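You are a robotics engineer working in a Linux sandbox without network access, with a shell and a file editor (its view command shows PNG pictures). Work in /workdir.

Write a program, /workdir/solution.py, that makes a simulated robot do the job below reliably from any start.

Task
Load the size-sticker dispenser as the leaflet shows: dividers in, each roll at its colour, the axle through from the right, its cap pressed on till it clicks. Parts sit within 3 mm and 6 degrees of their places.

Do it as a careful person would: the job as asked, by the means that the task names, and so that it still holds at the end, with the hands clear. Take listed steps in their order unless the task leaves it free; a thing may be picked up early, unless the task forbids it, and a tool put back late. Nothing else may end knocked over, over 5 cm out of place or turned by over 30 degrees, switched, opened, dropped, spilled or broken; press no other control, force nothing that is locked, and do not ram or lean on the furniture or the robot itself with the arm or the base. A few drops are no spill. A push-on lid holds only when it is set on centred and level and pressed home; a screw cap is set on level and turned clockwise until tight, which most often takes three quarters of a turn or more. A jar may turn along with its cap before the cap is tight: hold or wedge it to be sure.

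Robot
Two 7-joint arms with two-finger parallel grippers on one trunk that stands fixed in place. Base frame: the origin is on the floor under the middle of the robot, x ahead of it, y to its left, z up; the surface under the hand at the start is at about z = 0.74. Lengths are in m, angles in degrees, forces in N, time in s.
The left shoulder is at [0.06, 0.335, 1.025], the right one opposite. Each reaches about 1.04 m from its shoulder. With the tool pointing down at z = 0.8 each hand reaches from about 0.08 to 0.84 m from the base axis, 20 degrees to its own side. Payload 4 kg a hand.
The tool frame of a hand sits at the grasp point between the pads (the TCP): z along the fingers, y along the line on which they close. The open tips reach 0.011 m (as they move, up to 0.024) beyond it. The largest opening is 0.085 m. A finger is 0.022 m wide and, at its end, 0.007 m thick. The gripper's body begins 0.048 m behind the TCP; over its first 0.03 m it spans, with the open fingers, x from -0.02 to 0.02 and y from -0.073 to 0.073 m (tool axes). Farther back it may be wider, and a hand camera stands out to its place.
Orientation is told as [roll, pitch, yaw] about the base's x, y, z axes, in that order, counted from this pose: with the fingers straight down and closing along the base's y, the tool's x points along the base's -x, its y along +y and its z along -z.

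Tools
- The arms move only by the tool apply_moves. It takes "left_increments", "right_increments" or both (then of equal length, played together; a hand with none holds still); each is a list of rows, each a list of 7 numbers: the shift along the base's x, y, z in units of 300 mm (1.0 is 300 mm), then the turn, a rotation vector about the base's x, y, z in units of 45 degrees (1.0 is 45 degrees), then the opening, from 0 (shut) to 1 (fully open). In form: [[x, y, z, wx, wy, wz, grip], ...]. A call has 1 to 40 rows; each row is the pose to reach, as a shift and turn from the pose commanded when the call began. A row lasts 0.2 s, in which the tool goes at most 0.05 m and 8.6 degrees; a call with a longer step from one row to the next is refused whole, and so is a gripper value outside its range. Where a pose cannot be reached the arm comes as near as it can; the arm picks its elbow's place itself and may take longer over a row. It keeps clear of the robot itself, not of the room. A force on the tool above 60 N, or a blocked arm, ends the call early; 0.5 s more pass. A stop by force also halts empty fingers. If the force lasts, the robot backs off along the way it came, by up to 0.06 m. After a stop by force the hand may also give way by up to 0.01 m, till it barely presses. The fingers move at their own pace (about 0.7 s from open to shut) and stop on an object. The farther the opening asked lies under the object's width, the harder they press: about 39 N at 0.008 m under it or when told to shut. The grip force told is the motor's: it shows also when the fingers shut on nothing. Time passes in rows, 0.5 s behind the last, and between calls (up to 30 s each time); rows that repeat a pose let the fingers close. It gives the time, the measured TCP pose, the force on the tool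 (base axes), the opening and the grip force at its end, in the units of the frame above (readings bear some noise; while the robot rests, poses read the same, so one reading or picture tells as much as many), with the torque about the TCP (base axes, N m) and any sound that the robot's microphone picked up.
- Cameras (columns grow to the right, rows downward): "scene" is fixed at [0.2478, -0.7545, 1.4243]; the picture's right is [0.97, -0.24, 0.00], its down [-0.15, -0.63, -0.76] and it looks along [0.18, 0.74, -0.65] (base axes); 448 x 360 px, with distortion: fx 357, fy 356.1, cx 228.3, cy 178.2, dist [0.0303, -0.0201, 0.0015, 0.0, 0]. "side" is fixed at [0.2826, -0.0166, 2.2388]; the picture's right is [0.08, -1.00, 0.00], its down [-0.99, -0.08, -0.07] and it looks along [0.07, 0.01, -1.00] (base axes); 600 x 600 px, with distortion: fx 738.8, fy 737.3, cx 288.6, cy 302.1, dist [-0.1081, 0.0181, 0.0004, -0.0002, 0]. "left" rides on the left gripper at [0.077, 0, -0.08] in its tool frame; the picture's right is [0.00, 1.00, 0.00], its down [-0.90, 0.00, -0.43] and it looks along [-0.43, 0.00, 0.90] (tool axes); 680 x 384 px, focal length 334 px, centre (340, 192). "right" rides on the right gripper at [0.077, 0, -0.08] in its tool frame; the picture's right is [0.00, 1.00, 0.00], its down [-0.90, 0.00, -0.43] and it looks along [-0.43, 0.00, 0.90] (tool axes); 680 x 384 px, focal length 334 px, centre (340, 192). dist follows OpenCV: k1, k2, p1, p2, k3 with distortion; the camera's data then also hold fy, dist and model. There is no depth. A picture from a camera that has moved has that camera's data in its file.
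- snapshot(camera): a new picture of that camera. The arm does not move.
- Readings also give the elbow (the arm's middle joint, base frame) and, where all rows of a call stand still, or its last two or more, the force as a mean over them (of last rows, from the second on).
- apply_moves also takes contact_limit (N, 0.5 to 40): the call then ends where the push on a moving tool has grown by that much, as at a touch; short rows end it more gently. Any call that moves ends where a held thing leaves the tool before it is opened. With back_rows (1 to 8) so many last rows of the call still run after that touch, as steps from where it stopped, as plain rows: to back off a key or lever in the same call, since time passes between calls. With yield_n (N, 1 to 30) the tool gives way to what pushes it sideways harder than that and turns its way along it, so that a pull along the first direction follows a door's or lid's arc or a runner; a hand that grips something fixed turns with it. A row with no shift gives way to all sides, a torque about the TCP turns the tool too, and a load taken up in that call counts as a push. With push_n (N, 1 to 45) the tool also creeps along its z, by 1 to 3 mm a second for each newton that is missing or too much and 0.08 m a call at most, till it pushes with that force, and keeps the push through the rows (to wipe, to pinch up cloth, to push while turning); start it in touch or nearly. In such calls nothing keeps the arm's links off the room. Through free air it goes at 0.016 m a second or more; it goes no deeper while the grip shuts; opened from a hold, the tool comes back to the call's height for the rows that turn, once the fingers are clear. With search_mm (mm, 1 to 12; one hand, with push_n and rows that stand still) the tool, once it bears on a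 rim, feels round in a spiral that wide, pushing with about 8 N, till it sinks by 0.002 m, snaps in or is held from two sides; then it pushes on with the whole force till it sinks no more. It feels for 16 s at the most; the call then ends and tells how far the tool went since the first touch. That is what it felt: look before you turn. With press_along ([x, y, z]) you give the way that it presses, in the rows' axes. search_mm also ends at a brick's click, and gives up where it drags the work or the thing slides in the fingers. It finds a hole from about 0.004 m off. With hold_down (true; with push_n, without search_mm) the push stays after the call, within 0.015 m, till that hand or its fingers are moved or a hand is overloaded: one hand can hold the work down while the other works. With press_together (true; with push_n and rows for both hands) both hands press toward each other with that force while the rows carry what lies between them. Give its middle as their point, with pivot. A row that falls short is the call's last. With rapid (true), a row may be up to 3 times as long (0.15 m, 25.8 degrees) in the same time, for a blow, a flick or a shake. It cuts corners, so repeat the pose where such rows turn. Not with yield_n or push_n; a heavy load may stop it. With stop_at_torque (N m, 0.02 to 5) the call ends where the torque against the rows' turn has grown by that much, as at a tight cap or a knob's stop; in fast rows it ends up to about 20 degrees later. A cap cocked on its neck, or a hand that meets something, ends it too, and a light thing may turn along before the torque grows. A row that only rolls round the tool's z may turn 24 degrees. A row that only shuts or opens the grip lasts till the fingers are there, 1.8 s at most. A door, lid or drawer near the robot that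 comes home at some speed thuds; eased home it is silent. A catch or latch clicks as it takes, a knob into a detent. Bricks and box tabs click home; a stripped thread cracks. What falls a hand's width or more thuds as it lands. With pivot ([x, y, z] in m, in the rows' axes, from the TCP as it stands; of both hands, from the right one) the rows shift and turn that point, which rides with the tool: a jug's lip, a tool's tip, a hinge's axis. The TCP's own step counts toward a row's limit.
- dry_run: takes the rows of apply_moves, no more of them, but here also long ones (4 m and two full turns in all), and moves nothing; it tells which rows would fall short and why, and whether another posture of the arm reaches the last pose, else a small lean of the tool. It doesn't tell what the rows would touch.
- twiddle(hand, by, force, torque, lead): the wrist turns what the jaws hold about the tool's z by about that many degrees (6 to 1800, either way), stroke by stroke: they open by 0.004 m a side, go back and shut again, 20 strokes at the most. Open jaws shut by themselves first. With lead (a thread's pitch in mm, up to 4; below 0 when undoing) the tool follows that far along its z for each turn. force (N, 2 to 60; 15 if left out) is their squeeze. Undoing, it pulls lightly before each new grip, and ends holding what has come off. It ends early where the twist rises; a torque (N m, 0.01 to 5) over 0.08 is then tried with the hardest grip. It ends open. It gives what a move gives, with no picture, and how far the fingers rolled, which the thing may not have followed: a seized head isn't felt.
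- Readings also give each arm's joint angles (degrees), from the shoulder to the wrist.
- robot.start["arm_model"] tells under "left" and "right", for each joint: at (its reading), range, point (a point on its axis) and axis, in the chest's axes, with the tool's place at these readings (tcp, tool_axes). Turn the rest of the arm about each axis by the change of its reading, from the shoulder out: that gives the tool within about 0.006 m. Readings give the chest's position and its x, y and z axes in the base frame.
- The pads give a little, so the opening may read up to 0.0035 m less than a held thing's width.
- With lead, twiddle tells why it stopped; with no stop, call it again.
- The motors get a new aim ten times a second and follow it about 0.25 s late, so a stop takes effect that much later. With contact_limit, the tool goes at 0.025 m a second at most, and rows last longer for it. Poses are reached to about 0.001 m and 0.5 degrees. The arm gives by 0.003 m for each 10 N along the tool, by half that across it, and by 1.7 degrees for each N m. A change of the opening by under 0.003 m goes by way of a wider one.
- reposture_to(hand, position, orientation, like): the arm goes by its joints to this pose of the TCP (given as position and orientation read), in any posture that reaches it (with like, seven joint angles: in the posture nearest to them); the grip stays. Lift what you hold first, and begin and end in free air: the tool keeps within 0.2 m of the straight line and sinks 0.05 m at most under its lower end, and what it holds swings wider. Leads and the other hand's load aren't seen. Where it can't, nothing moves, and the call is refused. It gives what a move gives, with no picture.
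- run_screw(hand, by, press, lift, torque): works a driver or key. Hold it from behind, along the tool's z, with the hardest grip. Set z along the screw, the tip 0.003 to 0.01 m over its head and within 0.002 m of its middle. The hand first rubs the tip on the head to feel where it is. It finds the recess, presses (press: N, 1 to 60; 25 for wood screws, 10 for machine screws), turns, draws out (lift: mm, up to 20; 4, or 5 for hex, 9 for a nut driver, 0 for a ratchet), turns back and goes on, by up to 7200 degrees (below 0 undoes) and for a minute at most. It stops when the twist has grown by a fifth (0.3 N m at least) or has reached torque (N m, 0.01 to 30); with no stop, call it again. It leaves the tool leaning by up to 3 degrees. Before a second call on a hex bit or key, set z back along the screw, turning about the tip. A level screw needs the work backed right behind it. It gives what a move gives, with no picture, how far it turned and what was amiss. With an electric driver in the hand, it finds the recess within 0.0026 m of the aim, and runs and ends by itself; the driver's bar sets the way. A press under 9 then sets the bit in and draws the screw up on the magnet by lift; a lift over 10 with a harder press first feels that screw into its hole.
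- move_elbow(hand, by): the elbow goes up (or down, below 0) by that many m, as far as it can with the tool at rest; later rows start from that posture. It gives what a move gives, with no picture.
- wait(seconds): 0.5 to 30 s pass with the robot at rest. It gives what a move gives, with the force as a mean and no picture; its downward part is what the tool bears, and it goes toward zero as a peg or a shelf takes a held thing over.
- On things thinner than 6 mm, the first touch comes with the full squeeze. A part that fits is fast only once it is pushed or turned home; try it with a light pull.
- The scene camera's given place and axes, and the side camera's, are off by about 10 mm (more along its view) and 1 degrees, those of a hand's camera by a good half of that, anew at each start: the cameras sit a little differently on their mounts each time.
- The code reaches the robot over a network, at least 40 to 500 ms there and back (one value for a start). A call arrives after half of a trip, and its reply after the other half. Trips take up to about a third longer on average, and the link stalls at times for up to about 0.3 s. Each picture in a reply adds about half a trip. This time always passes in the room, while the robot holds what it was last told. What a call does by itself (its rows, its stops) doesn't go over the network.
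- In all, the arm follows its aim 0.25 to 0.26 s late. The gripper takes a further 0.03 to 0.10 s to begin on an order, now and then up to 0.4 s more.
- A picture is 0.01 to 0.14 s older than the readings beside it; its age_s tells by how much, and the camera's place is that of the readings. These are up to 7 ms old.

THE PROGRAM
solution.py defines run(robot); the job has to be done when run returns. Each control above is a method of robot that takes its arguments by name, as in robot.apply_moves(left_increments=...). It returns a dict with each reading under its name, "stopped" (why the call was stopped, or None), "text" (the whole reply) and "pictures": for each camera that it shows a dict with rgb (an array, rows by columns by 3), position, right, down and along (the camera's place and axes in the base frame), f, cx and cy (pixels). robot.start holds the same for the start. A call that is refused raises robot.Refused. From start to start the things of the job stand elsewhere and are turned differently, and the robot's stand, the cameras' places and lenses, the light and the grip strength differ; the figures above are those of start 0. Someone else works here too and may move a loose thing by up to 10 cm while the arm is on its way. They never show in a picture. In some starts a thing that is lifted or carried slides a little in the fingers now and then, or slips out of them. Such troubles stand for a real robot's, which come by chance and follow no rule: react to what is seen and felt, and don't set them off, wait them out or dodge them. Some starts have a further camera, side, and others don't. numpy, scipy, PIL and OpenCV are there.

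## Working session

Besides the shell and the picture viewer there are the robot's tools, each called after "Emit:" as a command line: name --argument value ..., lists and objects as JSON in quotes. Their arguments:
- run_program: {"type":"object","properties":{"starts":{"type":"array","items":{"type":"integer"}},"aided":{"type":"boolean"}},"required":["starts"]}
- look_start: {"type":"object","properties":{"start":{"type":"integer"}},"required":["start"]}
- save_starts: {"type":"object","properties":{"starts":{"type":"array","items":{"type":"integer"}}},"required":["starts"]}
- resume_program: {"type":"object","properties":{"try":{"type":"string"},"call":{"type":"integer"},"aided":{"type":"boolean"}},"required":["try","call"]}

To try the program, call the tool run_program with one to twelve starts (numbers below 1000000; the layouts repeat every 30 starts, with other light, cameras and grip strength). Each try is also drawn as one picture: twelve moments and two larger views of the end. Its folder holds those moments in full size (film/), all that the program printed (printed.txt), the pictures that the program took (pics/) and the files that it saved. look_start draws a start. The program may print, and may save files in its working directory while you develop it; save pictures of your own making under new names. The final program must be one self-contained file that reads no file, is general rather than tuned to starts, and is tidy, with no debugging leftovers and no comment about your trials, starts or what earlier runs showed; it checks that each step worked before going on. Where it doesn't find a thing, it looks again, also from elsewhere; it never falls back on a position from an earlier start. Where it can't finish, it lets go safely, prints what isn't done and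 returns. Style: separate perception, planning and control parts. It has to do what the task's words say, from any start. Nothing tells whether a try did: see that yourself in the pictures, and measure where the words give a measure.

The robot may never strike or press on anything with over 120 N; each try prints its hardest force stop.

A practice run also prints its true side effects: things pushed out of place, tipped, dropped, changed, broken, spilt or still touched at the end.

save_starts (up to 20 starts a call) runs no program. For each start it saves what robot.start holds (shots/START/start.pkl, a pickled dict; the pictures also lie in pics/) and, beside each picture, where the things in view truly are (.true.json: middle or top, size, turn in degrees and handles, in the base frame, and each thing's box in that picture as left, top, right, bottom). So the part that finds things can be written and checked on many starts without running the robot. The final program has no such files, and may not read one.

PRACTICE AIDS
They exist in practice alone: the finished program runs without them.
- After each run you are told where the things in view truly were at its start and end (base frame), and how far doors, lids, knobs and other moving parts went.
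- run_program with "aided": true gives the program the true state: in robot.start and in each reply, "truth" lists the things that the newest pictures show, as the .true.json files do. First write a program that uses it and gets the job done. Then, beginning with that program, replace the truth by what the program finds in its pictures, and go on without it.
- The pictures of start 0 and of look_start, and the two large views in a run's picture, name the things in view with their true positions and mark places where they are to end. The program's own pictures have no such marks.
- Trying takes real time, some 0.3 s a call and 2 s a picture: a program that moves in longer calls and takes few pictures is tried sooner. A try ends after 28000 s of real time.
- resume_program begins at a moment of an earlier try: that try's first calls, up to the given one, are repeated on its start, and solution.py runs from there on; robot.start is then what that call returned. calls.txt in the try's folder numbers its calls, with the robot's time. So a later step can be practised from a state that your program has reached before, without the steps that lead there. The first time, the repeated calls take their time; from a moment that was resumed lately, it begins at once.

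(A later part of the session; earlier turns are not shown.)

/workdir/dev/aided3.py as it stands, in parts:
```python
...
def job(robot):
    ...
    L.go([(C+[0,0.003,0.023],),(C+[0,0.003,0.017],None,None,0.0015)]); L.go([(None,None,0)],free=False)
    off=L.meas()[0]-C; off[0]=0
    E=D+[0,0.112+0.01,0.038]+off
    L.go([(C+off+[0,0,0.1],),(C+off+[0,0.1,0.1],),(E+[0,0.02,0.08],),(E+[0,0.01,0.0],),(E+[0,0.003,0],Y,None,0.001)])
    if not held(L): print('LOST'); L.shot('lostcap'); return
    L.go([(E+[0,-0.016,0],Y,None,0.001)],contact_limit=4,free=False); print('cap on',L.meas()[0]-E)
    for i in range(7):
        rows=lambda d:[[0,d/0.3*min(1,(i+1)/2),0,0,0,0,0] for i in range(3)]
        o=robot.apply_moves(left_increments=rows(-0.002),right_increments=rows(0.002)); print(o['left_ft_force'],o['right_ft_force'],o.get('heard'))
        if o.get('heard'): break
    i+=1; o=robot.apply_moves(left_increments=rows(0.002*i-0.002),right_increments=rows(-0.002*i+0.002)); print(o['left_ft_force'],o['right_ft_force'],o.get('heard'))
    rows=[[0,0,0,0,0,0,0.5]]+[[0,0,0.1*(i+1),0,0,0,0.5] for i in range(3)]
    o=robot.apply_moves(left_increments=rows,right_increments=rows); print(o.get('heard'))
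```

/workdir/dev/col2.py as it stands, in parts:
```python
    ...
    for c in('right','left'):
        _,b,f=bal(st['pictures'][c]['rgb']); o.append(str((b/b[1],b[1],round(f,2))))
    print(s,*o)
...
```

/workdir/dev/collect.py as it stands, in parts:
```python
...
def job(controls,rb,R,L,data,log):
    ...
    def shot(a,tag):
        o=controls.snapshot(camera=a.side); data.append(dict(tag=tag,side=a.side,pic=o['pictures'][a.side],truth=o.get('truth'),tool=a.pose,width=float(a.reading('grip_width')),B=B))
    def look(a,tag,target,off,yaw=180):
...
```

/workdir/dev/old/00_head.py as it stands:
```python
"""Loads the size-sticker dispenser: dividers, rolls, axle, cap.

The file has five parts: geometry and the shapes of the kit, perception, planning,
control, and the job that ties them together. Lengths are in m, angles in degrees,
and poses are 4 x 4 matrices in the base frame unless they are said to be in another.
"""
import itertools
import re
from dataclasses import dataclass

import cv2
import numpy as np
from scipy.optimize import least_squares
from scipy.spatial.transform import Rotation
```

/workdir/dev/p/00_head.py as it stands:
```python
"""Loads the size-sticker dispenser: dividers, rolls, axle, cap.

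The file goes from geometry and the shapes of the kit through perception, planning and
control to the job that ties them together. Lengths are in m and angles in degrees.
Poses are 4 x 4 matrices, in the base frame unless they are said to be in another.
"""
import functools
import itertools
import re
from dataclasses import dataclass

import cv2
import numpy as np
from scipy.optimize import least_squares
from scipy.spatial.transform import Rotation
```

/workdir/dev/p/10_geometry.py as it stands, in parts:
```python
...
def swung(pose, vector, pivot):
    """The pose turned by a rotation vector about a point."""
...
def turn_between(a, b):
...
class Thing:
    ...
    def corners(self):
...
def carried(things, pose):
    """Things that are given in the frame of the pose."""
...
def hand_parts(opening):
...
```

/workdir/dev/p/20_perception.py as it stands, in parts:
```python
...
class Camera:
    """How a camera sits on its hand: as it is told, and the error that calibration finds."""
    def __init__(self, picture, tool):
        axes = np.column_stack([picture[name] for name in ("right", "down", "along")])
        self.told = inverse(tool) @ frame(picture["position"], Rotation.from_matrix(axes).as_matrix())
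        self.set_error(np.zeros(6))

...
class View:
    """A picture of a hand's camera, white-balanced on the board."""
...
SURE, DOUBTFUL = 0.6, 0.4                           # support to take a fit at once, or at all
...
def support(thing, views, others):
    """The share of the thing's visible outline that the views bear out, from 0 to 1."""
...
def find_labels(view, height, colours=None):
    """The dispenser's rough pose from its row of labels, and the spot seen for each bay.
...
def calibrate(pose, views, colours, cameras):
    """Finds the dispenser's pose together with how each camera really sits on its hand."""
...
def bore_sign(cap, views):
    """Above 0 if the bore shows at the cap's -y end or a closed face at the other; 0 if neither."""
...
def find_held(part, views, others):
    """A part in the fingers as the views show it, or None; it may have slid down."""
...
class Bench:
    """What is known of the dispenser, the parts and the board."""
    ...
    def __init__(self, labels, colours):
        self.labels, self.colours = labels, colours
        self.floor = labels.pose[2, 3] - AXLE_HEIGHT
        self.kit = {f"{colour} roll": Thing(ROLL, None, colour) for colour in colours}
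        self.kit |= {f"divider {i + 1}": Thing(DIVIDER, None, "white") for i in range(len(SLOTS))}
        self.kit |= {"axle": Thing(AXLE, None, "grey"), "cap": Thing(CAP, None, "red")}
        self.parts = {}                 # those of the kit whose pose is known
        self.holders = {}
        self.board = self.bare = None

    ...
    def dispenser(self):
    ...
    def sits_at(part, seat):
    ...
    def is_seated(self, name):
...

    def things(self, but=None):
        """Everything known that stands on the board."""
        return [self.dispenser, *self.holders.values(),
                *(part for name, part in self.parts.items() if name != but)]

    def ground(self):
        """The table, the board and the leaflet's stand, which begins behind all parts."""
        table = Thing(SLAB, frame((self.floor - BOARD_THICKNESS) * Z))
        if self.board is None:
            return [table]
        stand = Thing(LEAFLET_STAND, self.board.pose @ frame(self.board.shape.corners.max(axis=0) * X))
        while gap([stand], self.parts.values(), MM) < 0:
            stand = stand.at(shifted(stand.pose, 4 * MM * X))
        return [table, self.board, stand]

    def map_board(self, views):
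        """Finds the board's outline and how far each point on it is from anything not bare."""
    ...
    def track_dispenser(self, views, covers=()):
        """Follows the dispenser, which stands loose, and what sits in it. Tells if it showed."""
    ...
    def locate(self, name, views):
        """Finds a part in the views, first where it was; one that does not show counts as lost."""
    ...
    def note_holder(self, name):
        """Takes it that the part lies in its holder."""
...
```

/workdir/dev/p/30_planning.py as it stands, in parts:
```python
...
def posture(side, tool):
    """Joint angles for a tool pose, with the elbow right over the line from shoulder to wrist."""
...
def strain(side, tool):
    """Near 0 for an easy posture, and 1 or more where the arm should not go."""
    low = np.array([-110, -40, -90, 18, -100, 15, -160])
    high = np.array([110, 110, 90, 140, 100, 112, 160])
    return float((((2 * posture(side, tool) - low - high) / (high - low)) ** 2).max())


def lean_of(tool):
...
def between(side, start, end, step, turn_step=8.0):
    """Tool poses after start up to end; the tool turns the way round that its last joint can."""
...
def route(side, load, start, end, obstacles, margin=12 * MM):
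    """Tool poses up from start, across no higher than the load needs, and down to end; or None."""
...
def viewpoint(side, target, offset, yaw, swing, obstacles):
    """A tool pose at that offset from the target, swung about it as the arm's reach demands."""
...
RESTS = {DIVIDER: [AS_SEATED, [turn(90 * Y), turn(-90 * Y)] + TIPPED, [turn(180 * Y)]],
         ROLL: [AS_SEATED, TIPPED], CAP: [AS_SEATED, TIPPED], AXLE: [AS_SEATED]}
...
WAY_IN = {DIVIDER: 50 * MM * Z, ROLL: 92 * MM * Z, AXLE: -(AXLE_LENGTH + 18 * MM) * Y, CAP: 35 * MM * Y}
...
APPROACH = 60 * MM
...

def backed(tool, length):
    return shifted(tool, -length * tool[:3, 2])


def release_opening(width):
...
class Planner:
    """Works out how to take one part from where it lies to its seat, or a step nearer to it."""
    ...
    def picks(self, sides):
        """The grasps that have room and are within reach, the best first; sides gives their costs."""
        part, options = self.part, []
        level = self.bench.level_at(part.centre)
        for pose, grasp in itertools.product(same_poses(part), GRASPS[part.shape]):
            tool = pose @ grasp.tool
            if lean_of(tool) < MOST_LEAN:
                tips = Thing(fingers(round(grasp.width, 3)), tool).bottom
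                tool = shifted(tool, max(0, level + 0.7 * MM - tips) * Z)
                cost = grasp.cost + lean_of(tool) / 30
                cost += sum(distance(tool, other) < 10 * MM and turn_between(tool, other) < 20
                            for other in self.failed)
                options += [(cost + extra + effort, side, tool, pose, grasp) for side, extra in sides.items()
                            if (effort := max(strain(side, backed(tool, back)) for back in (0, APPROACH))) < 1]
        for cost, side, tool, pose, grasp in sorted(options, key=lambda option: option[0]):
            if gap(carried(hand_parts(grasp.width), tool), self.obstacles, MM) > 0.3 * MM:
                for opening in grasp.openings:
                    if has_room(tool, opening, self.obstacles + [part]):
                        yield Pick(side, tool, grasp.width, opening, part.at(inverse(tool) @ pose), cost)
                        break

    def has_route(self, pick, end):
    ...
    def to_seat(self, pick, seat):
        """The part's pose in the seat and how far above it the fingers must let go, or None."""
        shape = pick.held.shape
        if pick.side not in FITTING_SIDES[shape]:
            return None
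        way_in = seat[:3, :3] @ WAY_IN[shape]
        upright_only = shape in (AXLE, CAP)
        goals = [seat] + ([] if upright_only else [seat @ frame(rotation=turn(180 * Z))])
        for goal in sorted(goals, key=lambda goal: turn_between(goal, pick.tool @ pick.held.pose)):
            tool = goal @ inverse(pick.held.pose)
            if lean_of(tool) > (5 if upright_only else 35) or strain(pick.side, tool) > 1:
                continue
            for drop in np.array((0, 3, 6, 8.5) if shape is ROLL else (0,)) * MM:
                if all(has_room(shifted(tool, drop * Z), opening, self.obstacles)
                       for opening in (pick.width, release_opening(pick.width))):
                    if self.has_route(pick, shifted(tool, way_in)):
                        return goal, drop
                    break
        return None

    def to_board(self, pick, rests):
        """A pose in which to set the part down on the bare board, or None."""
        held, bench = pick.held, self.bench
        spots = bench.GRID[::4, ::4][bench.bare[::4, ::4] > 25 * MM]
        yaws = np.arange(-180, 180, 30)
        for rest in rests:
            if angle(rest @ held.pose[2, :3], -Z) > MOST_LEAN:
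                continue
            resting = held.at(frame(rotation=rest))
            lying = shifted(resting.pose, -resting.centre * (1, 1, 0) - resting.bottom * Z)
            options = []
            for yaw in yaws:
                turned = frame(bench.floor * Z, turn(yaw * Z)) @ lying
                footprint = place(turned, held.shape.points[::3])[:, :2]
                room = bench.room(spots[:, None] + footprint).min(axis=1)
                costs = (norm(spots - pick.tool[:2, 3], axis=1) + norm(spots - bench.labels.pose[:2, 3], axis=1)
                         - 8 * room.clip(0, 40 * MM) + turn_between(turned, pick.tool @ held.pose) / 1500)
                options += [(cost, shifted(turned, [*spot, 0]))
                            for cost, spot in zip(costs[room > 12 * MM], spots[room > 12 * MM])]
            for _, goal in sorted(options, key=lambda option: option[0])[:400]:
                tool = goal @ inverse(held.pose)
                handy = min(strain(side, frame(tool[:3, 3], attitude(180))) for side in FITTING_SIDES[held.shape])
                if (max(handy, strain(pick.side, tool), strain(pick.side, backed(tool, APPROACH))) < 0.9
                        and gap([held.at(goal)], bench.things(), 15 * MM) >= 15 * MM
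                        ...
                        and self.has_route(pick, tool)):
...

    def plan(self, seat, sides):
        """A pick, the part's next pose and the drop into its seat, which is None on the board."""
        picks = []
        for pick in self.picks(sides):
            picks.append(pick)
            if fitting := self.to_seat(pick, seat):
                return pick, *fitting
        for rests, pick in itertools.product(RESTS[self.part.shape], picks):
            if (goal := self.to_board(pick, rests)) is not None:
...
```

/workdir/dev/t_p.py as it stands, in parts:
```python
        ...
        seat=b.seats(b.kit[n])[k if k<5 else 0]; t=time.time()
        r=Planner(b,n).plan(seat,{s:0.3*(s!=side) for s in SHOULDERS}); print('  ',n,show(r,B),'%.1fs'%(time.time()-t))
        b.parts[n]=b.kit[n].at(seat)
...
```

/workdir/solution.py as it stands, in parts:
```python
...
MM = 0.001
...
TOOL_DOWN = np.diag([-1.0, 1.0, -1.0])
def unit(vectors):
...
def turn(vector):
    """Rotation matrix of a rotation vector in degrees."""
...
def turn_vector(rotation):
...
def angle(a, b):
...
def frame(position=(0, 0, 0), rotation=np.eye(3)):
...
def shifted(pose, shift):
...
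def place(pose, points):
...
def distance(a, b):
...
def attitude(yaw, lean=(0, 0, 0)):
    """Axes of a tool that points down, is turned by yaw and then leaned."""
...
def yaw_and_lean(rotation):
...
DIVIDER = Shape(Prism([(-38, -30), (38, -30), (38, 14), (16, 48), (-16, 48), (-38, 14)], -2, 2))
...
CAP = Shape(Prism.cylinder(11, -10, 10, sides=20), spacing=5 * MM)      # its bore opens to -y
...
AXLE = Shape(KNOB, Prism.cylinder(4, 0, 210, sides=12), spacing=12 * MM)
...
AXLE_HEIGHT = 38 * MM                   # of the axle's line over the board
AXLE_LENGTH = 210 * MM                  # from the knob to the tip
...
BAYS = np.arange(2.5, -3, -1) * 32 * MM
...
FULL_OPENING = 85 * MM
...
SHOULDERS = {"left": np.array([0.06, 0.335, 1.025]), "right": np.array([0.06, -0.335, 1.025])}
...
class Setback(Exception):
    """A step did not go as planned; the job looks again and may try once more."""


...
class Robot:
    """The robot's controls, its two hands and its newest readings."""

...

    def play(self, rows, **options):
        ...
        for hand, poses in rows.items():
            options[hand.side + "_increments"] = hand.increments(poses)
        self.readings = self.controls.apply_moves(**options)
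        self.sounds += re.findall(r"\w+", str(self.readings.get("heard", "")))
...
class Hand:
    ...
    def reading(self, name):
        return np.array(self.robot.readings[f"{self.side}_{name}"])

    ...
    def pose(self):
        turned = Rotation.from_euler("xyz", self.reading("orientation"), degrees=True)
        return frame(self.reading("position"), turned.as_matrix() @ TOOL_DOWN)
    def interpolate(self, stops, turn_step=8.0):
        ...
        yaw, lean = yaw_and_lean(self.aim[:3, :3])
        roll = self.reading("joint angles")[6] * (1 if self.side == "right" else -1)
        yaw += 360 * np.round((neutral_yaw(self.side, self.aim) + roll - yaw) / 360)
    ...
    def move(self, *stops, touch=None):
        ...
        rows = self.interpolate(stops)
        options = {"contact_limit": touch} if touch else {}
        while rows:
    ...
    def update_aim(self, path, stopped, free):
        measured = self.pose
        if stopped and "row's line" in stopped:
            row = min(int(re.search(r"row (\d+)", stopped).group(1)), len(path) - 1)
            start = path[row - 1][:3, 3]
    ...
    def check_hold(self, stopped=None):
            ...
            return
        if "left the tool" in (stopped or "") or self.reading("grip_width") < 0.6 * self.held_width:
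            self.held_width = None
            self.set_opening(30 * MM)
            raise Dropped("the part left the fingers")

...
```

```bash
cd /workdir/dev && python3 - <<'EOF'
p='p/30_planning.py'; s=open(p).read()
s=s.replace('high = np.array([110, 110, 90, 140, 100, 112, 160])','high = np.array([110, 110, 90, 143, 100, 112, 160])')
s=s.replace('(0, 3, 6, 8.5) if','(0, 3, 6, 9) if')
s=s.replace('''                options += [(cost + extra + effort, side, tool, pose, grasp) for side, extra in sides.items()
                            if (effort := max(strain(side, backed(tool, back)) for back in (0, APPROACH))) < 1]
''','''                later = frame(self.bench.labels.pose[:3, 3], tool[:3, :3])
                for side, extra in sides.items():
                    effort = max(strain(side, tool), strain(side, backed(tool, APPROACH)))
                    if effort < 1:
                        total = cost + extra + (effort + min(strain(side, later), 1)) / 2
                        options.append((total, side, tool, pose, grasp))
''')
s=s.replace('''                    if self.has_route(pick, shifted(tool, way_in)):''','''                    if is_engaged(self.part, seat) or self.has_route(pick, shifted(tool, way_in)):''')
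s=s.replace('''def backed(tool, length):''','''def is_engaged(part, seat):
    """Whether the axle's tip is already in the dispenser, or the cap on that tip."""
    if part.shape not in (AXLE, CAP) or angle(part.pose[:3, 1], seat[:3, 1]) > 20:
        return False
    origin, way = place(inverse(seat), part.pose[:3, 3]), seat[:3, :3].T @ part.pose[:3, 1]
    on_line = norm(origin - way * origin[1] / way[1]) < 5 * MM
    return on_line and (origin[1] > -AXLE_LENGTH if part.shape is AXLE else abs(origin[1]) < 13 * MM)


def backed(tool, length):''')
s=s.replace('''    def plan(self, seat, sides):
        """A pick, the part's next pose and the drop into its seat, which is None on the board."""
        picks = []
        for pick in self.picks(sides):
            picks.append(pick)
            if fitting := self.to_seat(pick, seat):
                return pick, *fitting
''','''    def plan(self, seats, sides):
        """A pick, the part's next pose and the drop into its seat, which is None on the board."""
        picks = []
        for pick in self.picks(sides):
            picks.append(pick)
            for seat in seats:
                if fitting := self.to_seat(pick, seat):
                    return pick, *fitting
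''')
s=s.replace('''            for _, goal in sorted(options, key=lambda option: option[0])[:400]:''','''            for _, goal in sorted(options, key=lambda option: option[0]):''')
open(p,'w').write(s)

p='p/20_perception.py'; s=open(p).read()
s=s.replace('''    def things(self, but=None):''','''    def free_seats(self, name):
        """The part's seats that no other part is in the way of, the farthest first."""
        part = self.parts[name]
        others = [other for key, other in self.parts.items() if key != name and not self.is_seated(key)]
        taken = [other for key, other in self.parts.items() if key != name and other.shape is part.shape]
        seats = [seat for seat in self.seats(part) if gap([part.at(seat)], others, 0) > -2 * MM
                 and not any(self.sits_at(other, seat) for other in taken)]
        return sorted(seats, key=lambda seat: -distance(seat, part.pose))

    def things(self, but=None):''')
open(p,'w').write(s)
EOF
cat > p/40_control.py <<'EOF'
# ----------------------------------------------------------------------------------------
# Control
# ----------------------------------------------------------------------------------------

TRAVEL, CARRY, NEAR, FINE, CREEP = np.array([45, 22, 5, 1.5, 0.8]) * MM        # length of a row


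class Setback(Exception):
    """A step did not go as planned; the job looks again and may try once more."""


class Robot:
    """The robot's controls, its two hands and its newest readings."""

    def __init__(self, controls):
        self.controls = controls
        self.readings = controls.start
        self.hands = {side: Hand(self, side) for side in SHOULDERS}

    def call(self, control, **arguments):
        try:
            return getattr(self.controls, control)(**arguments)
        except self.controls.Refused as reason:
            raise Setback(f"the robot refused {control}: {reason}") from None

    def play(self, rows, **options):
        """Plays rows of tool poses, given for each hand that is to move. Tells why it stopped."""
        for hand, poses in rows.items():
            options[hand.side + "_increments"] = hand.increments(poses)
        self.readings = self.call("apply_moves", **options)
        for hand, poses in rows.items():
            hand.aim = poses[-1]
        return self.readings["stopped"]

    def heard_click(self):
        return bool(re.search("snap|click", str(self.readings.get("heard"))))


class Hand:
    """One arm with its gripper and camera.

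    Rows count from the pose last commanded, which the robot does not tell, so the hand
    keeps its own estimate of it (aim) and refines that with each reading in free air.
    """

    def __init__(self, robot, side):
        self.robot, self.side = robot, side
        self.aim = self.pose
        self.opening = FULL_OPENING
        self.camera = None
        self.pick = None            # how it holds a part, if it does
        self.doubt = 1.0            # variance of the aim's position, mm^2
        self.scatter = 0.5          # variance of the tool about its aim, mm^2

    def reading(self, name):
        return np.array(self.robot.readings[f"{self.side}_{name}"])

    @property
    def pose(self):
        turned = Rotation.from_euler("xyz", self.reading("orientation"), degrees=True)
        return frame(self.reading("position"), turned.as_matrix() @ TOOL_DOWN)

    @property
    def load(self):
        """The gripper and what it holds, in the tool's frame."""
        return hand_parts(self.pick.width) + [self.pick.held] if self.pick else hand_parts(self.opening)

    def tool_for(self, pose):
        """The tool's pose that puts the held part at this one."""
        return pose @ inverse(self.pick.held.pose)

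    def picture(self):
        picture = self.robot.call("snapshot", camera=self.side)["pictures"][self.side]
        self.camera = self.camera or Camera(picture, self.pose)
        return View(picture, self.camera, self.pose, float(self.reading("grip_width")))

    def increments(self, poses):
        shifts = [(pose[:3, 3] - self.aim[:3, 3]) / 0.3 for pose in poses]
        turns = [turn_vector(pose[:3, :3] @ self.aim[:3, :3].T) / 45 for pose in poses]
        return np.c_[shifts, turns, [self.opening / FULL_OPENING] * len(poses)].tolist()

    def move(self, *stops, touch=None):
        """Goes through stops, each a pose and the row length on the way to it.

        With touch (N) it ends at a contact and then returns True.
        """
        rows = [self.aim]
        for pose, step in stops:
            rows += between(self.side, rows[-1], pose, step)
        options = {"contact_limit": touch} if touch else {}
        while len(rows) > 1:
            path = list(itertools.takewhile(lambda row: turn_between(row, rows[0]) < 165, rows[:41]))
            rows = rows[len(path) - 1:]
            stopped = self.robot.play({self: path[1:]}, **options)
            fell_short = "out of reach" in self.robot.readings["text"] or not self.is_at(path[-1])
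            self.update_aim(path, stopped, fell_short, free=not touch)
            self.check_hold(stopped)
            if stopped and touch:
                return True
            if stopped or fell_short:
                raise Setback(f"the {self.side} arm did not get there: {stopped or 'out of reach'}")
        return False

    def is_at(self, pose):
        return distance(self.pose, pose) < 10 * MM and turn_between(self.pose, pose) < 3

    def update_aim(self, path, stopped, fell_short, free):
        measured = self.pose
        if stopped and "row's line" in stopped:
            row = min(int(re.search(r"row (\d+)", stopped).group(1)), len(path) - 1)
            start = path[row - 1][:3, 3]
            way = unit(path[row][:3, 3] - start)
            self.aim = frame(start + way * (way @ (measured[:3, 3] - start)), path[row][:3, :3])
            self.doubt += 0.1
        elif stopped or fell_short:
            self.aim, self.doubt = measured, 1.0
        else:
            steps = [distance(a, b) / MM for a, b in zip(path, path[1:])]
            for step in steps:
                if step > 0.1:
                    self.scatter = 0.55 * self.scatter + 0.45 * min(1.2, 0.04 + 0.04 * step)
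            if free and sum(steps) > 2:
                self.doubt += 0.0005 * sum(steps)
                gain = self.doubt / (self.doubt + self.scatter + 0.03)
                position = (1 - gain) * self.aim[:3, 3] + gain * measured[:3, 3]
                self.aim, self.doubt = frame(position, measured[:3, :3]), self.doubt * (1 - gain)

    def is_twisted(self):
        """Whether the arm has strayed from the posture that the plans count on."""
        return abs(self.reading("joint angles") - posture(self.side, self.aim)).max() > 40

    def reposture(self, pose):
        angles = Rotation.from_matrix(pose[:3, :3] @ TOOL_DOWN).as_euler("xyz", degrees=True)
        self.robot.readings = self.robot.call(
            "reposture_to", hand=self.side, position=pose[:3, 3].tolist(), orientation=angles.tolist(),
            like=posture(self.side, pose).tolist())
        self.aim, self.doubt = self.pose, 1.0

    def set_opening(self, opening):
        self.opening, self.pick = opening, None
        self.robot.play({self: [self.aim]})

    def holds(self, width):
        return max(width / 2, width - 4 * MM) < self.reading("grip_width") < width + 1.5 * MM

    def check_hold(self, stopped=None):
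        if self.pick and ("left the tool" in (stopped or "") or not self.holds(self.pick.width)):
            self.let_go()
            raise Setback("the part left the fingers")

    def take(self, pick):
        """From where the approach begins, goes in and grips."""
        self.set_opening(pick.opening)
        self.move((backed(pick.tool, 6 * MM), NEAR), (pick.tool, FINE), touch=4)
        miss = place(inverse(pick.tool), self.pose[:3, 3])
        if norm(miss) < 2.5 * MM:
            self.set_opening(0.0)
            if self.holds(pick.width):
                self.pick = replace(pick, held=pick.held.at(shifted(pick.held.pose, -miss * (1, 0, 1))))
                return
            self.set_opening(pick.opening)
        self.back_off()
        raise Setback("the fingers did not get hold of the part")

    def let_go(self):
        self.set_opening(release_opening(self.pick.width))
        self.back_off()

    def back_off(self):
        self.move((backed(self.aim, 10 * MM), NEAR), (backed(self.aim, APPROACH), CARRY))


def set_down(hand, goal):
    """From just above the goal, lowers the held part till it touches and lets go."""
    hand.move((shifted(hand.tool_for(goal), -5 * MM * Z), FINE), touch=2)
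    hand.let_go()


def lower_in(hand, seat, drop):
    """From above its seat, feels the way in with a divider or a roll and lets go there."""
    rim, nudge = (21 * MM, 0.6 * MM) if hand.pick.held.shape is DIVIDER else (76 * MM, 1.2 * MM)
    for count in (0, 1, -1, 2, -2):
        end = shifted(hand.tool_for(seat), count * nudge * seat[:3, 1])
        hand.move((shifted(end, (rim + 14 * MM) * Z), FINE))
        hand.move((shifted(end, (rim - 3 * MM) * Z), CREEP), (shifted(end, (drop or -2 * MM) * Z), NEAR), touch=3)
        if hand.pose[2, 3] - end[2, 3] < drop + 16 * MM:
            return hand.let_go()
        hand.move((shifted(end, (rim + 14 * MM) * Z), NEAR))
    raise Setback("the part does not go into its seat")


PECKS = [radius * MM * np.array([np.sin(way), 0, -np.cos(way)])
         for radius, count in ((0.8, 6), (1.6, 12)) for way in np.arange(count) * 2 * np.pi / count]


class Push:
    """Moves the held axle or cap along the axle's line; depths count from its seat, inwards."""

    def __init__(self, hand, seat):
        self.hand, self.line = hand, seat
        self.inward = 1 if hand.pick.held.shape is AXLE else -1

    @property
    def depth(self):
        return self.inward * place(inverse(self.line), (self.hand.pose @ self.hand.pick.held.pose)[:3, 3])[1]

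    def move(self, *stops, touch=4):
        return self.hand.move(*((self.hand.tool_for(self.line @ frame(self.inward * depth * Y)), step)
                                for depth, step in stops), touch=touch)

    def find_hole(self, pivot=None, lever=None):
        """Tries all round the spot where the tip was stopped, by shifting or about a pivot."""
        line, stop = self.line, self.depth
        for peck in PECKS:
            self.move((stop - 2.5 * MM, FINE), touch=None)
            offset = line[:3, :3] @ peck
            self.line = (shifted(line, offset) if pivot is None else
                         swung(line, np.degrees(np.cross(line[:3, 1], offset) / lever), pivot))
            self.move((stop - 2.5 * MM, CREEP), touch=None)
            self.move((stop + 6 * MM, CREEP))
            if self.depth > stop + 4 * MM:
                return
        self.line = line
        raise Setback("the hole was not found")

    def run(self, stops, near_enough):
        """Goes through stops till something holds it up at a depth that is near enough."""
        for _ in range(4):
            if not self.move(*(stop for stop in stops if stop[0] > self.depth)) or self.depth > near_enough:
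                return
            tip = self.depth + AXLE_LENGTH
            if self.inward > 0 and tip > 12 * MM:
                self.find_hole(self.line[:3, 3], tip)
            else:
                self.find_hole()
        raise Setback("the part does not go all the way in")

    def withdraw(self):
        self.move((-norm(WAY_IN[self.hand.pick.held.shape]), NEAR), touch=None)


def thread_axle(hand, seat):
    """Pushes the axle through, slowly at the two end plates, and lets go."""
    push = Push(hand, seat)
    try:
        push.run([(-AXLE_LENGTH + 8 * MM, CREEP), (-24 * MM, NEAR), (8 * MM, CREEP)], near_enough=-4 * MM)
    except Setback:
        if hand.pick:
            push.withdraw()
        raise
    push.move((push.depth - MM, CREEP), touch=None)
    hand.let_go()


def press_cap(robot, seat):
    """Pushes the cap onto the axle, whose knob the right hand holds, till it clicks."""
    left, right = robot.hands["left"], robot.hands["right"]
    push = Push(left, seat)
    try:
        push.run([(-20 * MM, FINE), (0, CREEP)], near_enough=-7 * MM)
    except Setback:
        if left.pick:
            push.withdraw()
        raise
    clicked = robot.heard_click()
    starts = {left: (left.aim, -seat[:3, 1]), right: (right.aim, seat[:3, 1])}

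    def squeeze(*lengths):
        stopped = robot.play({hand: [shifted(start, length * MM * way) for length in lengths]
                              for hand, (start, way) in starts.items()})
        return stopped or max(norm(hand.reading("ft_force")) for hand in starts) > 30

    length = 0
    while not clicked and length < 24:
        length += 2
        overloaded = squeeze(length - 1, length, length)
        clicked = robot.heard_click()
        if overloaded:
            break
    squeeze(length / 2, 1, 1)
    for hand in starts:
        hand.let_go()
    if not clicked:
        raise Setback("the cap did not click")


EOF
cat > p/50_job.py <<'EOF'
# ----------------------------------------------------------------------------------------
# The job
# ----------------------------------------------------------------------------------------

PARKED = {"left": frame((0.33, 0.47, 1.05), attitude(180)), "right": frame((0.33, -0.55, 1.05), attitude(180))}
TALLEST = 0.09                          # nothing on the board stands higher
MOST_MOVES, MOST_SETBACKS = 45, 14

# Ways to look at a spot: the tool's offset from it, its yaw, and its swing about the base's y.
FROM_AFAR = ((-0.04, 0, 0.3), 180, 0)
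FROM_CLOSE = [((0, 0.07, 0.13), 180, 0), ((0, 0, 0.14), 180, -32), ((0, -0.07, 0.13), 180, 0)]
FOR_CALIBRATION = [((0, 0.11, 0.13), 180, 0), ((0, -0.11, 0.13), 180, 0), ((-0.03, 0, 0.13), 180, -25),
                   ((0.04, 0, 0.22), 180, 0), ((0, 0, 0.14), 270, 0), ((0, 0, 0.14), 90, 0)]
BESIDE_THE_AXLE = [((-0.1, 0, 0.11), 270, 0), ((0.1, 0, 0.11), 270, 0)]


class Job:
    def __init__(self, controls):
        self.robot = Robot(controls)
        self.hands = self.robot.hands
        self.bench = None
        self.last_side = "right"
        self.just_seen = None           # the part that was looked at last, if nothing moved since
        self.failed_grasps = []
        self.surveys = 0
        self.clicked = False

    # Getting about

    def obstacles(self, hand):
        """What the hand must keep clear of; an empty one stays above all that is on the board."""
        other = self.hands["left" if hand.side == "right" else "right"]
        things = carried(other.load, other.aim)
        if self.bench:
            things += self.bench.ground() + self.bench.things()
        if not hand.pick:
            things.append(Thing(SLAB, frame((TABLE_HEIGHT + BOARD_THICKNESS + TALLEST) * Z)))
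        return things

    def go(self, hand, pose):
        for other in self.hands.values():
            if other is not hand and not other.pick and distance(other.aim, PARKED[other.side]) > 0.02:
                self.travel(other, PARKED[other.side])
        self.last_side = hand.side
        self.travel(hand, pose)

    def travel(self, hand, pose):
        if not hand.pick and hand.is_twisted():
            hand.move((shifted(hand.aim, max(0, TABLE_HEIGHT + 0.22 - hand.aim[2, 3]) * Z), CARRY))
            hand.reposture(PARKED[hand.side])
        path = route(hand.side, hand.load, hand.aim, pose, self.obstacles(hand))
        if path is None and not hand.pick:
            hand.move((shifted(hand.aim, max(0, TABLE_HEIGHT + 0.22 - hand.aim[2, 3]) * Z), CARRY))
            hand.reposture(PARKED[hand.side])
            path = route(hand.side, hand.load, hand.aim, pose, self.obstacles(hand))
        if path is None:
            raise Setback(f"the {hand.side} hand has no way there")
        hand.move(*((stop, CARRY if hand.pick else TRAVEL) for stop in path + [pose]))

    # Looking

    def look(self, target, ways, side=None):
        """Views of the target, by the given hand or the one that has it easier."""
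        def effort(side):
            return strain(side, frame(target + 0.14 * Z, attitude(180))) + 0.3 * (side != self.last_side)

        hand, views = self.hands[side or min(self.hands, key=effort)], []
        for way in ways:
            tool = viewpoint(hand.side, target, *way, self.obstacles(hand))
            if tool is not None:
                self.go(hand, tool)
                if hand.opening < FULL_OPENING:
                    hand.set_opening(FULL_OPENING)
                views.append(hand.picture())
        return views

    def find_dispenser(self):
        """Finds the dispenser by its labels and calibrates both hands' cameras on them."""
        height = TABLE_HEIGHT + BOARD_THICKNESS + AXLE_HEIGHT + LABEL_CENTRES[0, 2]
        for y, x in itertools.product((-0.15, 0.1, -0.4, 0.35), (0.43, 0.55, 0.33)):
            views = self.look(np.array([x, y, height]), [FROM_AFAR])
            if views and (found := find_labels(views[0], height)):
                pose, colours = found[0], [found[1][bay][0] for bay in range(len(BAYS))]
                for side in ("right", "left"):
                    views += self.look(place(pose, LABEL_CENTRES.mean(axis=0)), FOR_CALIBRATION, side)
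                labels = calibrate(pose, views, colours, [hand.camera for hand in self.hands.values()])
                if support(labels, views, []) > SURE:
                    self.bench = Bench(labels, colours)
                    return
        raise Setback("the dispenser was not found")

    def survey(self):
        """Looks along the whole board, each time from other places, and finds all parts anew."""
        bench, views = self.bench, []
        middle = bench.board.centre if bench.board else bench.labels.centre
        shift = (0, 0.05, -0.04)[self.surveys % 3]
        for i, y in enumerate(np.linspace(0.36, -0.36, 7)):
            swing = -20 * ((i + self.surveys) % 2)
            views += self.look(middle + (shift, y, 0), [((0.06, 0, 0.28), 180, swing)])
        self.surveys, self.just_seen = self.surveys + 1, None
        bench.map_board(views)
        bench.track_dispenser(views)
        for name in sorted(self.loose_parts(), key=lambda name: name not in bench.parts):
            bench.locate(name, views)
            if name in bench.parts and self.surveys == 1:
                bench.note_holder(name)

    def loose_parts(self):
        """Once the axle is through, it keeps the dividers and rolls in place."""
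        return ["axle", "cap"] if self.bench.is_seated("axle") else list(self.bench.kit)

    def inspect(self, name):
        """Looks closely at a part; one that is lost may be hidden in the dispenser."""
        bench = self.bench
        for _ in range(2):
            known = bench.parts.get(name) or bench.kit[name].at(bench.seats(bench.kit[name])[0])
            views = self.look(known.centre, FROM_CLOSE)
            if norm(known.centre - bench.labels.centre) < 0.17:
                bench.track_dispenser(views)
            bench.locate(name, views)
            if name not in bench.parts:
                raise Setback(f"the {name} was not found")
            if norm(bench.parts[name].centre - known.centre) < 0.04:
                break
        if name == "cap":
            self.find_bore(views)
        self.just_seen = name

    def find_bore(self, views):
        """Turns the cap's frame round if its bore is at the other end."""
        cap = self.bench.parts["cap"]
        for end in (-1, 1, 0):
            sign = bore_sign(cap, views)
            if abs(sign) > 0.1:
                self.bench.parts["cap"] = cap.at(cap.pose @ frame(rotation=turn(180 * (sign < 0) * Z)))
                return
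            out = end * unit(cap.pose[:3, 1] * (1, 1, 0))
            yaw = np.degrees(np.arctan2(-out[1], -out[0]))
            views = views + self.look(cap.centre, [(0.07 * out + 0.115 * Z, yaw, 0)])
        raise Setback("the cap's bore does not show")

    def check_held(self, hand, views):
        """Measures how the part really sits in the fingers, and where the dispenser is."""
        held = find_held(hand.pick.held.at(hand.pose @ hand.pick.held.pose), views, self.bench.things())
        if held:
            hand.pick = replace(hand.pick, held=held.at(inverse(hand.pose) @ held.pose))

    # Working

    def to_do(self):
        """The parts that are not yet in place, in the leaflet's order."""
        bench = self.bench

        def remoteness(name):
            return distance(bench.parts[name].pose, bench.labels.pose) if name in bench.parts else np.inf

        dividers = sorted((name for name in bench.kit if bench.kit[name].shape is DIVIDER), key=remoteness)
        order = dividers + [f"{colour} roll" for colour in bench.colours] + ["axle"]
        names = [name for name in order if name in self.loose_parts() and not bench.is_seated(name)]
        return names + ([] if self.clicked else ["cap"])

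    def planner(self, name):
        return Planner(self.bench, name, self.failed_grasps)

    def advance(self, name):
        """Takes the part to its seat or, where no grasp allows that, to a better place."""
        bench, self.just_seen = self.bench, None
        sides = {side: 0.3 * (side != self.last_side) for side in self.hands}
        plan = self.planner(name).plan(bench.free_seats(name), sides)
        if plan is None:
            raise Setback(f"the fingers have no way to the {name}")
        pick, goal, drop = plan
        hand = self.grasp(pick)
        part = bench.parts.pop(name)
        if drop is None:
            self.lift(hand)
            self.put_aside(hand, goal)
        else:
            goal = self.fit(hand, goal, drop, is_engaged(part, goal))
        bench.parts[name] = part.at(goal)
        self.inspect(name)

    def grasp(self, pick):
        hand = self.hands[pick.side]
        self.go(hand, backed(pick.tool, APPROACH))
        self.failed_grasps.append(pick.tool)
        hand.take(pick)
        self.failed_grasps.pop()
        return hand

    def lift(self, hand):
        if hand.move((shifted(hand.aim, 22 * MM * Z), NEAR), touch=10):
            self.failed_grasps.append(hand.pick.tool)
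            hand.let_go()
            raise Setback("the part is stuck")

    def put_aside(self, hand, goal):
        self.go(hand, shifted(hand.tool_for(goal), 16 * MM * Z))
        set_down(hand, goal)

    def fit(self, hand, seat, drop, engaged):
        """Brings the held part before its seat, checks on the dispenser and puts it in."""
        bench, shape = self.bench, hand.pick.held.shape
        local = inverse(bench.labels.pose) @ seat
        if not engaged:
            self.lift(hand)
            self.bring_before(hand, local)
        if shape is CAP:
            self.hold_knob()
            if not engaged:
                self.check_held(hand, [hand.picture()])
        seat = bench.labels.pose @ local
        if shape is AXLE:
            thread_axle(hand, seat)
        elif shape is CAP:
            press_cap(self.robot, seat)
            self.clicked = True
        else:
            lower_in(hand, seat, drop)
        return seat

    def bring_before(self, hand, local):
        bench, shape = self.bench, hand.pick.held.shape
        for _ in range(3):
            before = bench.labels.pose
            start = before @ frame(WAY_IN[shape]) @ local
            self.go(hand, hand.tool_for(start))
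            if shape is AXLE:
                views = self.look(place(start, AXLE_LENGTH * Y), BESIDE_THE_AXLE, "left")
                hand.check_hold()
                self.check_held(hand, views)
            else:
                views = [hand.picture()]
            if not bench.track_dispenser(views, carried(hand.load, hand.pose)):
                raise Setback("the dispenser does not show where it was")
            if distance(before, bench.labels.pose) < 3 * MM:
                return
        raise Setback("the dispenser does not stay where it is")

    def hold_knob(self):
        axle = self.bench.parts["axle"]
        planner = self.planner("axle")
        planner.obstacles += carried(self.hands["left"].load, self.hands["left"].aim)
        for pick in planner.picks({"right": 0}):
            if place(inverse(axle.pose), pick.tool[:3, 3])[1] < 0:
                return self.grasp(pick)
        raise Setback("the fingers have no way to the axle's knob")

    def empty_hands(self):
        """Sets down whatever the hands hold."""
        for hand in self.hands.values():
            if hand.pick and self.bench.is_seated("axle") and hand.pick.held.shape is AXLE:
                hand.let_go()
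        for hand in self.hands.values():
            if hand.pick:
                pick = replace(hand.pick, tool=hand.aim)
                goal = self.planner(None).to_board(pick, sum(RESTS[pick.held.shape], []))
                if goal is not None:
                    self.put_aside(hand, goal)
                else:
                    hand.move((shifted(hand.aim, -0.15 * Z), NEAR), touch=2)
                    hand.let_go()

    def work(self):
        """Works till all is in place, looking at everything again after each setback."""
        setbacks, moves, unsure = 0, 0, True
        while setbacks < MOST_SETBACKS and moves < MOST_MOVES:
            try:
                if self.bench is None:
                    self.find_dispenser()
                if unsure:
                    self.empty_hands()
                    self.survey()
                    unsure = False
                if not self.to_do():
                    return
                name = self.to_do()[0]
                if name != self.just_seen:
                    self.inspect(name)
                else:
                    moves += 1
                    self.advance(name)
            except Setback as reason:
                print(f"Setback: {reason}.")
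                setbacks, unsure = setbacks + 1, True

    def finish(self):
        """Lets go, takes the hands out of the way and tells how far the job got."""
        for action in (self.empty_hands, *(functools.partial(self.travel, hand, PARKED[side])
                                           for side, hand in self.hands.items())):
            try:
                action()
            except Setback as reason:
                print(f"Setback: {reason}.")
        left_over = self.to_do() if self.bench else ["all parts"]
        print(f"Not in place: {', '.join(left_over)}." if left_over else "The dispenser is loaded.")


def run(robot):
    job = Job(robot)
    job.work()
    job.finish()
EOF
sed -i 's/from dataclasses import dataclass/from dataclasses import dataclass, replace/' p/00_head.py
cat > spy.py <<'EOF'


# ---------------- development harness ----------------
import pickle, time, traceback
np.set_printoptions(precision=2, suppress=True, linewidth=220)
class Spy:
    def __init__(s, r): s.r=r; s.start=r.start; s.Refused=r.Refused; s.log=[]; s.truth={}; s.T=r.start.get('truth') or []; s.t=0; s.n=0
    def __getattr__(s, n):
        f=getattr(s.r,n)
        def g(**kw):
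            o=f(**kw); s.n+=1
            if o.get('truth'): s.T=o['truth']
            s.t=o.get('time_s',s.t)
            s.log.append((n,kw,{k:v for k,v in o.items() if k!='pictures'}))
            ex=[l for l in o['text'].split('\n') if not l.startswith(('left','right','chest','time','stopped in row'))]
            if n!='snapshot' and (ex or o.get('heard') or (o.get('stopped') and 'as was asked' not in o['stopped'])): print('      [%d] !'%s.n,o.get('heard'),(o.get('stopped') or '')[:150],[e[:150] for e in ex])
            return o
        return g
G={'views':[],'events':[]}
def wrap(cls,name,after=None,before=None):
    f=getattr(cls,name) if cls else globals()[name]
    def g(*a,**k):
        if before: before(*a,**k)
        t=time.process_time(); r=f(*a,**k)
        if after: after(r,time.process_time()-t,*a,**k)
        return r
    setattr(cls,name,g) if cls else globals().__setitem__(name,g)
def rel(p): return ((np.array(p)-G['B'])/MM).round(1)
def truth_of(b,views=None):
    n={DIVIDER:'divider',CAP:'end cap',AXLE:'axle'}.get(b.shape) or b.colour+' st'
    cen=place(b.pose,(b.shape.corners.max(0)+b.shape.corners.min(0))/2)
    tr=[t for T in ([v.truth for v in views] if views else [G['spy'].T]) for t in T or [] if n in t['name']]
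    own='at %s tilt %.1f yaw %.1f'%(rel(cen),angle(b.pose[:3,2] if b.shape is DIVIDER else b.pose[:3,1],Z),np.degrees(np.arctan2(-b.pose[0,1],b.pose[1,1])))
    if not tr: return own
    t=min(tr[::-1],key=lambda t:round(norm(t['centre']-cen),3)); return own+' | err %s true tilt %.1f yaw %.1f'%(((cen-t['centre'])*1000).round(1),t['tilt'],t['yaw'])
def say(*a): print('[%d %.0fs]'%(G['spy'].n,G['spy'].t),*a,flush=True)
_view=View.__init__
def view_init(self,picture,camera,tool,opening):
    _view(self,picture,camera,tool,opening); self.truth=G['spy'].T; self.id=len(G['views'])
    G['views'].append(dict(pic={k:(cv2.imencode('.png',v)[1] if k=='rgb' else v) for k,v in picture.items()},tool=tool,width=opening,side=G['spy'].log[-1][1]['camera'],truth=self.truth,call=G['spy'].n))
View.__init__=view_init
def state(b): return dict(labels=b.labels.pose,colours=b.colours,parts={n:p.pose for n,p in b.parts.items()},holders={n:p.pose for n,p in b.holders.items()})
def bench_made(r,t,b,labels,colours):
    G['B']=labels.pose[:3,3]-[0.05,0,0.038]; say('dispenser',G['B']*1000,turn_vector(labels.pose[:3,:3]),[h.camera.error*([1000]*3+[1]*3) for h in G['job'].hands.values()])
    G['cams']={k:h.camera.error for k,h in G['job'].hands.items()}
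wrap(Bench,'__init__',bench_made)
wrap(Bench,'locate',lambda r,t,b,n,v: say('  locate',n,'v%d-%d'%(v[0].id,v[-1].id) if v else 'no views','%.2f'%r,truth_of(b.parts[n],v) if n in b.parts else 'LOST','SEATED' if b.is_seated(n) else '','%.1fs'%t),
     lambda b,n,v: G['events'].append(('locate',n,[x.id for x in v],state(b))))
wrap(Bench,'track_dispenser',lambda r,t,b,v,*a: (not r or norm(rel(b.labels.pose[:3,3])[:2]-G.get('K',[50,0]))>0.6) and (G.__setitem__('K',rel(b.labels.pose[:3,3])[:2]),say('  track',r,'v%d'%v[0].id,rel(b.labels.pose[:3,3]),turn_vector(b.labels.pose[:3,:3])[2].round(2))),
     lambda b,v,*a: G['events'].append(('track',None,[x.id for x in v],state(b))))
def planned(r,t,pl,seats,sides):
    if r is None: return say('PLAN none %.1fs'%t)
    p,goal,drop=r; put=goal@inverse(p.held.pose)
    say('PLAN %s w%.0f o%.0f yaw %.0f lean %.0f cost %.2f -> %s yaw %.0f lean %.0f drop %s %.1fs'%(p.side,p.width/MM,p.opening/MM,yaw_and_lean(p.tool)[0],lean_of(p.tool),p.cost,rel(goal[:3,3]),yaw_and_lean(put)[0],lean_of(put),drop,t))
wrap(Planner,'plan',planned,lambda pl,seats,sides: G['events'].append(('plan',G.get('name'),None,state(pl.bench))))
wrap(Job,'advance',None,lambda j,n: G.__setitem__('name',n))
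wrap(None,'find_held',lambda r,t,p,v,o: say('  held v%d'%v[0].id,'none' if r is None else '%s turn %s sup %.2f %s'%((r.centre-p.centre)/MM,turn_vector(r.pose[:3,:3]@p.pose[:3,:3].T),support(r,v,o),truth_of(r,v))),
     lambda p,v,o: G['events'].append(('held',(G.get('name'),p.pose),[x.id for x in v],state(G['job'].bench))))
wrap(None,'bore_sign',lambda r,t,c,v: say('  bore %.2f'%r))
wrap(Hand,'reposture',None,lambda h,p: say('  reposture',h.side,h.reading('joint angles'),posture(h.side,h.aim)))
wrap(Hand,'move',lambda r,t,h,*s,touch=None: r and say('    touch',h.side,'short',((h.pose[:3,3]-s[-1][0][:3,3])/MM).round(1),h.reading('ft_force')))
wrap(Hand,'take',lambda r,t,h,p: say('    grip %.1f'%(h.reading('grip_width')/MM),'miss',(h.pose[:3,3]-p.tool[:3,3])/MM,'F',h.reading('ft_force')))
def run(robot):
    G['spy']=Spy(robot); G['job']=job=Job(G['spy'])
    try:
        setup(job); job.work(); job.finish(); say('end')
    except Exception: traceback.print_exc(); print(traceback.format_exc())
    finally:
        pickle.dump(dict(views=G['views'],events=G['events'],log=G['spy'].log,cams=G.get('cams'),B=G.get('B')),open('data.pkl','wb'))
def setup(job): pass
EOF
cat > mk.sh <<'EOF'
#!/bin/bash
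cd /workdir/dev; cat p/*.py "$@" > ../solution.py; python3 -c "import ast;ast.parse(open('/workdir/solution.py').read())"; wc -l ../solution.py
EOF
chmod +x mk.sh; ./mk.sh spy.py; sed -i 's/\.plan(seat,/.plan([seat],/' t_p.py; python3 t_p.py | head -14; python3 -m pyflakes ../solution.py 2>&1 | head
```

```text
1699 ../solution.py
[ 0.39 -0.06  0.75]
   divider 1 right w4 o22 yaw 180 lean 0 cost 0.29 -> [ 50. -64.  38.] yaw 180 lean 0 drop 0.0 strain 0.30 0.23 0.3s
   divider 2 right w4 o22 yaw 180 lean 0 cost 0.30 -> [ 50. -32.  38.] yaw 180 lean 0 drop 0.0 strain 0.32 0.20 0.2s
   divider 3 right w4 o22 yaw 180 lean 0 cost 0.31 -> [50.  0. 38.] yaw 180 lean 0 drop 0.0 strain 0.34 0.16 0.2s
   divider 4 right w4 o22 yaw 180 lean 0 cost 0.31 -> [50. 32. 38.] yaw 180 lean 0 drop 0.0 strain 0.36 0.13 0.2s
   divider 5 right w4 o22 yaw 180 lean 0 cost 0.45 -> [50. 64. 38.] yaw 180 lean 0 drop 0.0 strain 0.48 0.14 0.2s
   red roll right w56 o77 yaw -90 lean 0 cost 0.42 -> [50. 80. 38.] yaw -90 lean 0 drop 0.009000000000000001 strain 0.47 0.15 0.4s
   yellow roll right w56 o77 yaw -90 lean 0 cost 0.34 -> [50. 48. 38.] yaw -90 lean 0 drop 0.009000000000000001 strain 0.40 0.20 0.5s
   green roll right w56 o77 yaw -90 lean 0 cost 0.33 -> [50. 16. 38.] yaw -90 lean 0 drop 0.009000000000000001 strain 0.40 0.24 0.3s
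   blue roll left w56 o77 yaw 90 lean 0 cost 0.59 -> [ 50. -16.  38.] yaw 90 lean 0 drop 0.009000000000000001 strain 0.40 0.18 0.3s
   purple roll right w56 o77 yaw -90 lean 0 cost 0.64 -> [ 50. -48.  38.] yaw -90 lean 0 drop 0.009000000000000001 strain 0.42 0.34 0.4s
   orange roll right w56 o77 yaw -90 lean 0 cost 0.23 -> [ 50. -80.  38.] yaw -90 lean 0 drop 0.009000000000000001 strain 0.19 0.39 0.6s
   axle right w22 o50 yaw -90 lean 0 cost 1.02 -> [ 50. -98.  38.] yaw -90 lean 0 drop 0.0 strain 0.96 0.36 0.1s
   cap left w22 o46 yaw 90 lean 0 cost 0.64 -> [ 50. 108.  38.] yaw 90 lean 0 drop 0.0 strain 0.51 0.21 0.3s
python3.13: No module named pyflakes
```

```bash
cd /workdir/dev && sed -i 's/low = np.array(\[-110, -40, -90, 18, -100, 15, -160\])/low = np.array([-110, -40, -90, 18, -100, 10, -160])/' p/30_planning.py && ./mk.sh spy.py
```

```text
1699 ../solution.py
```

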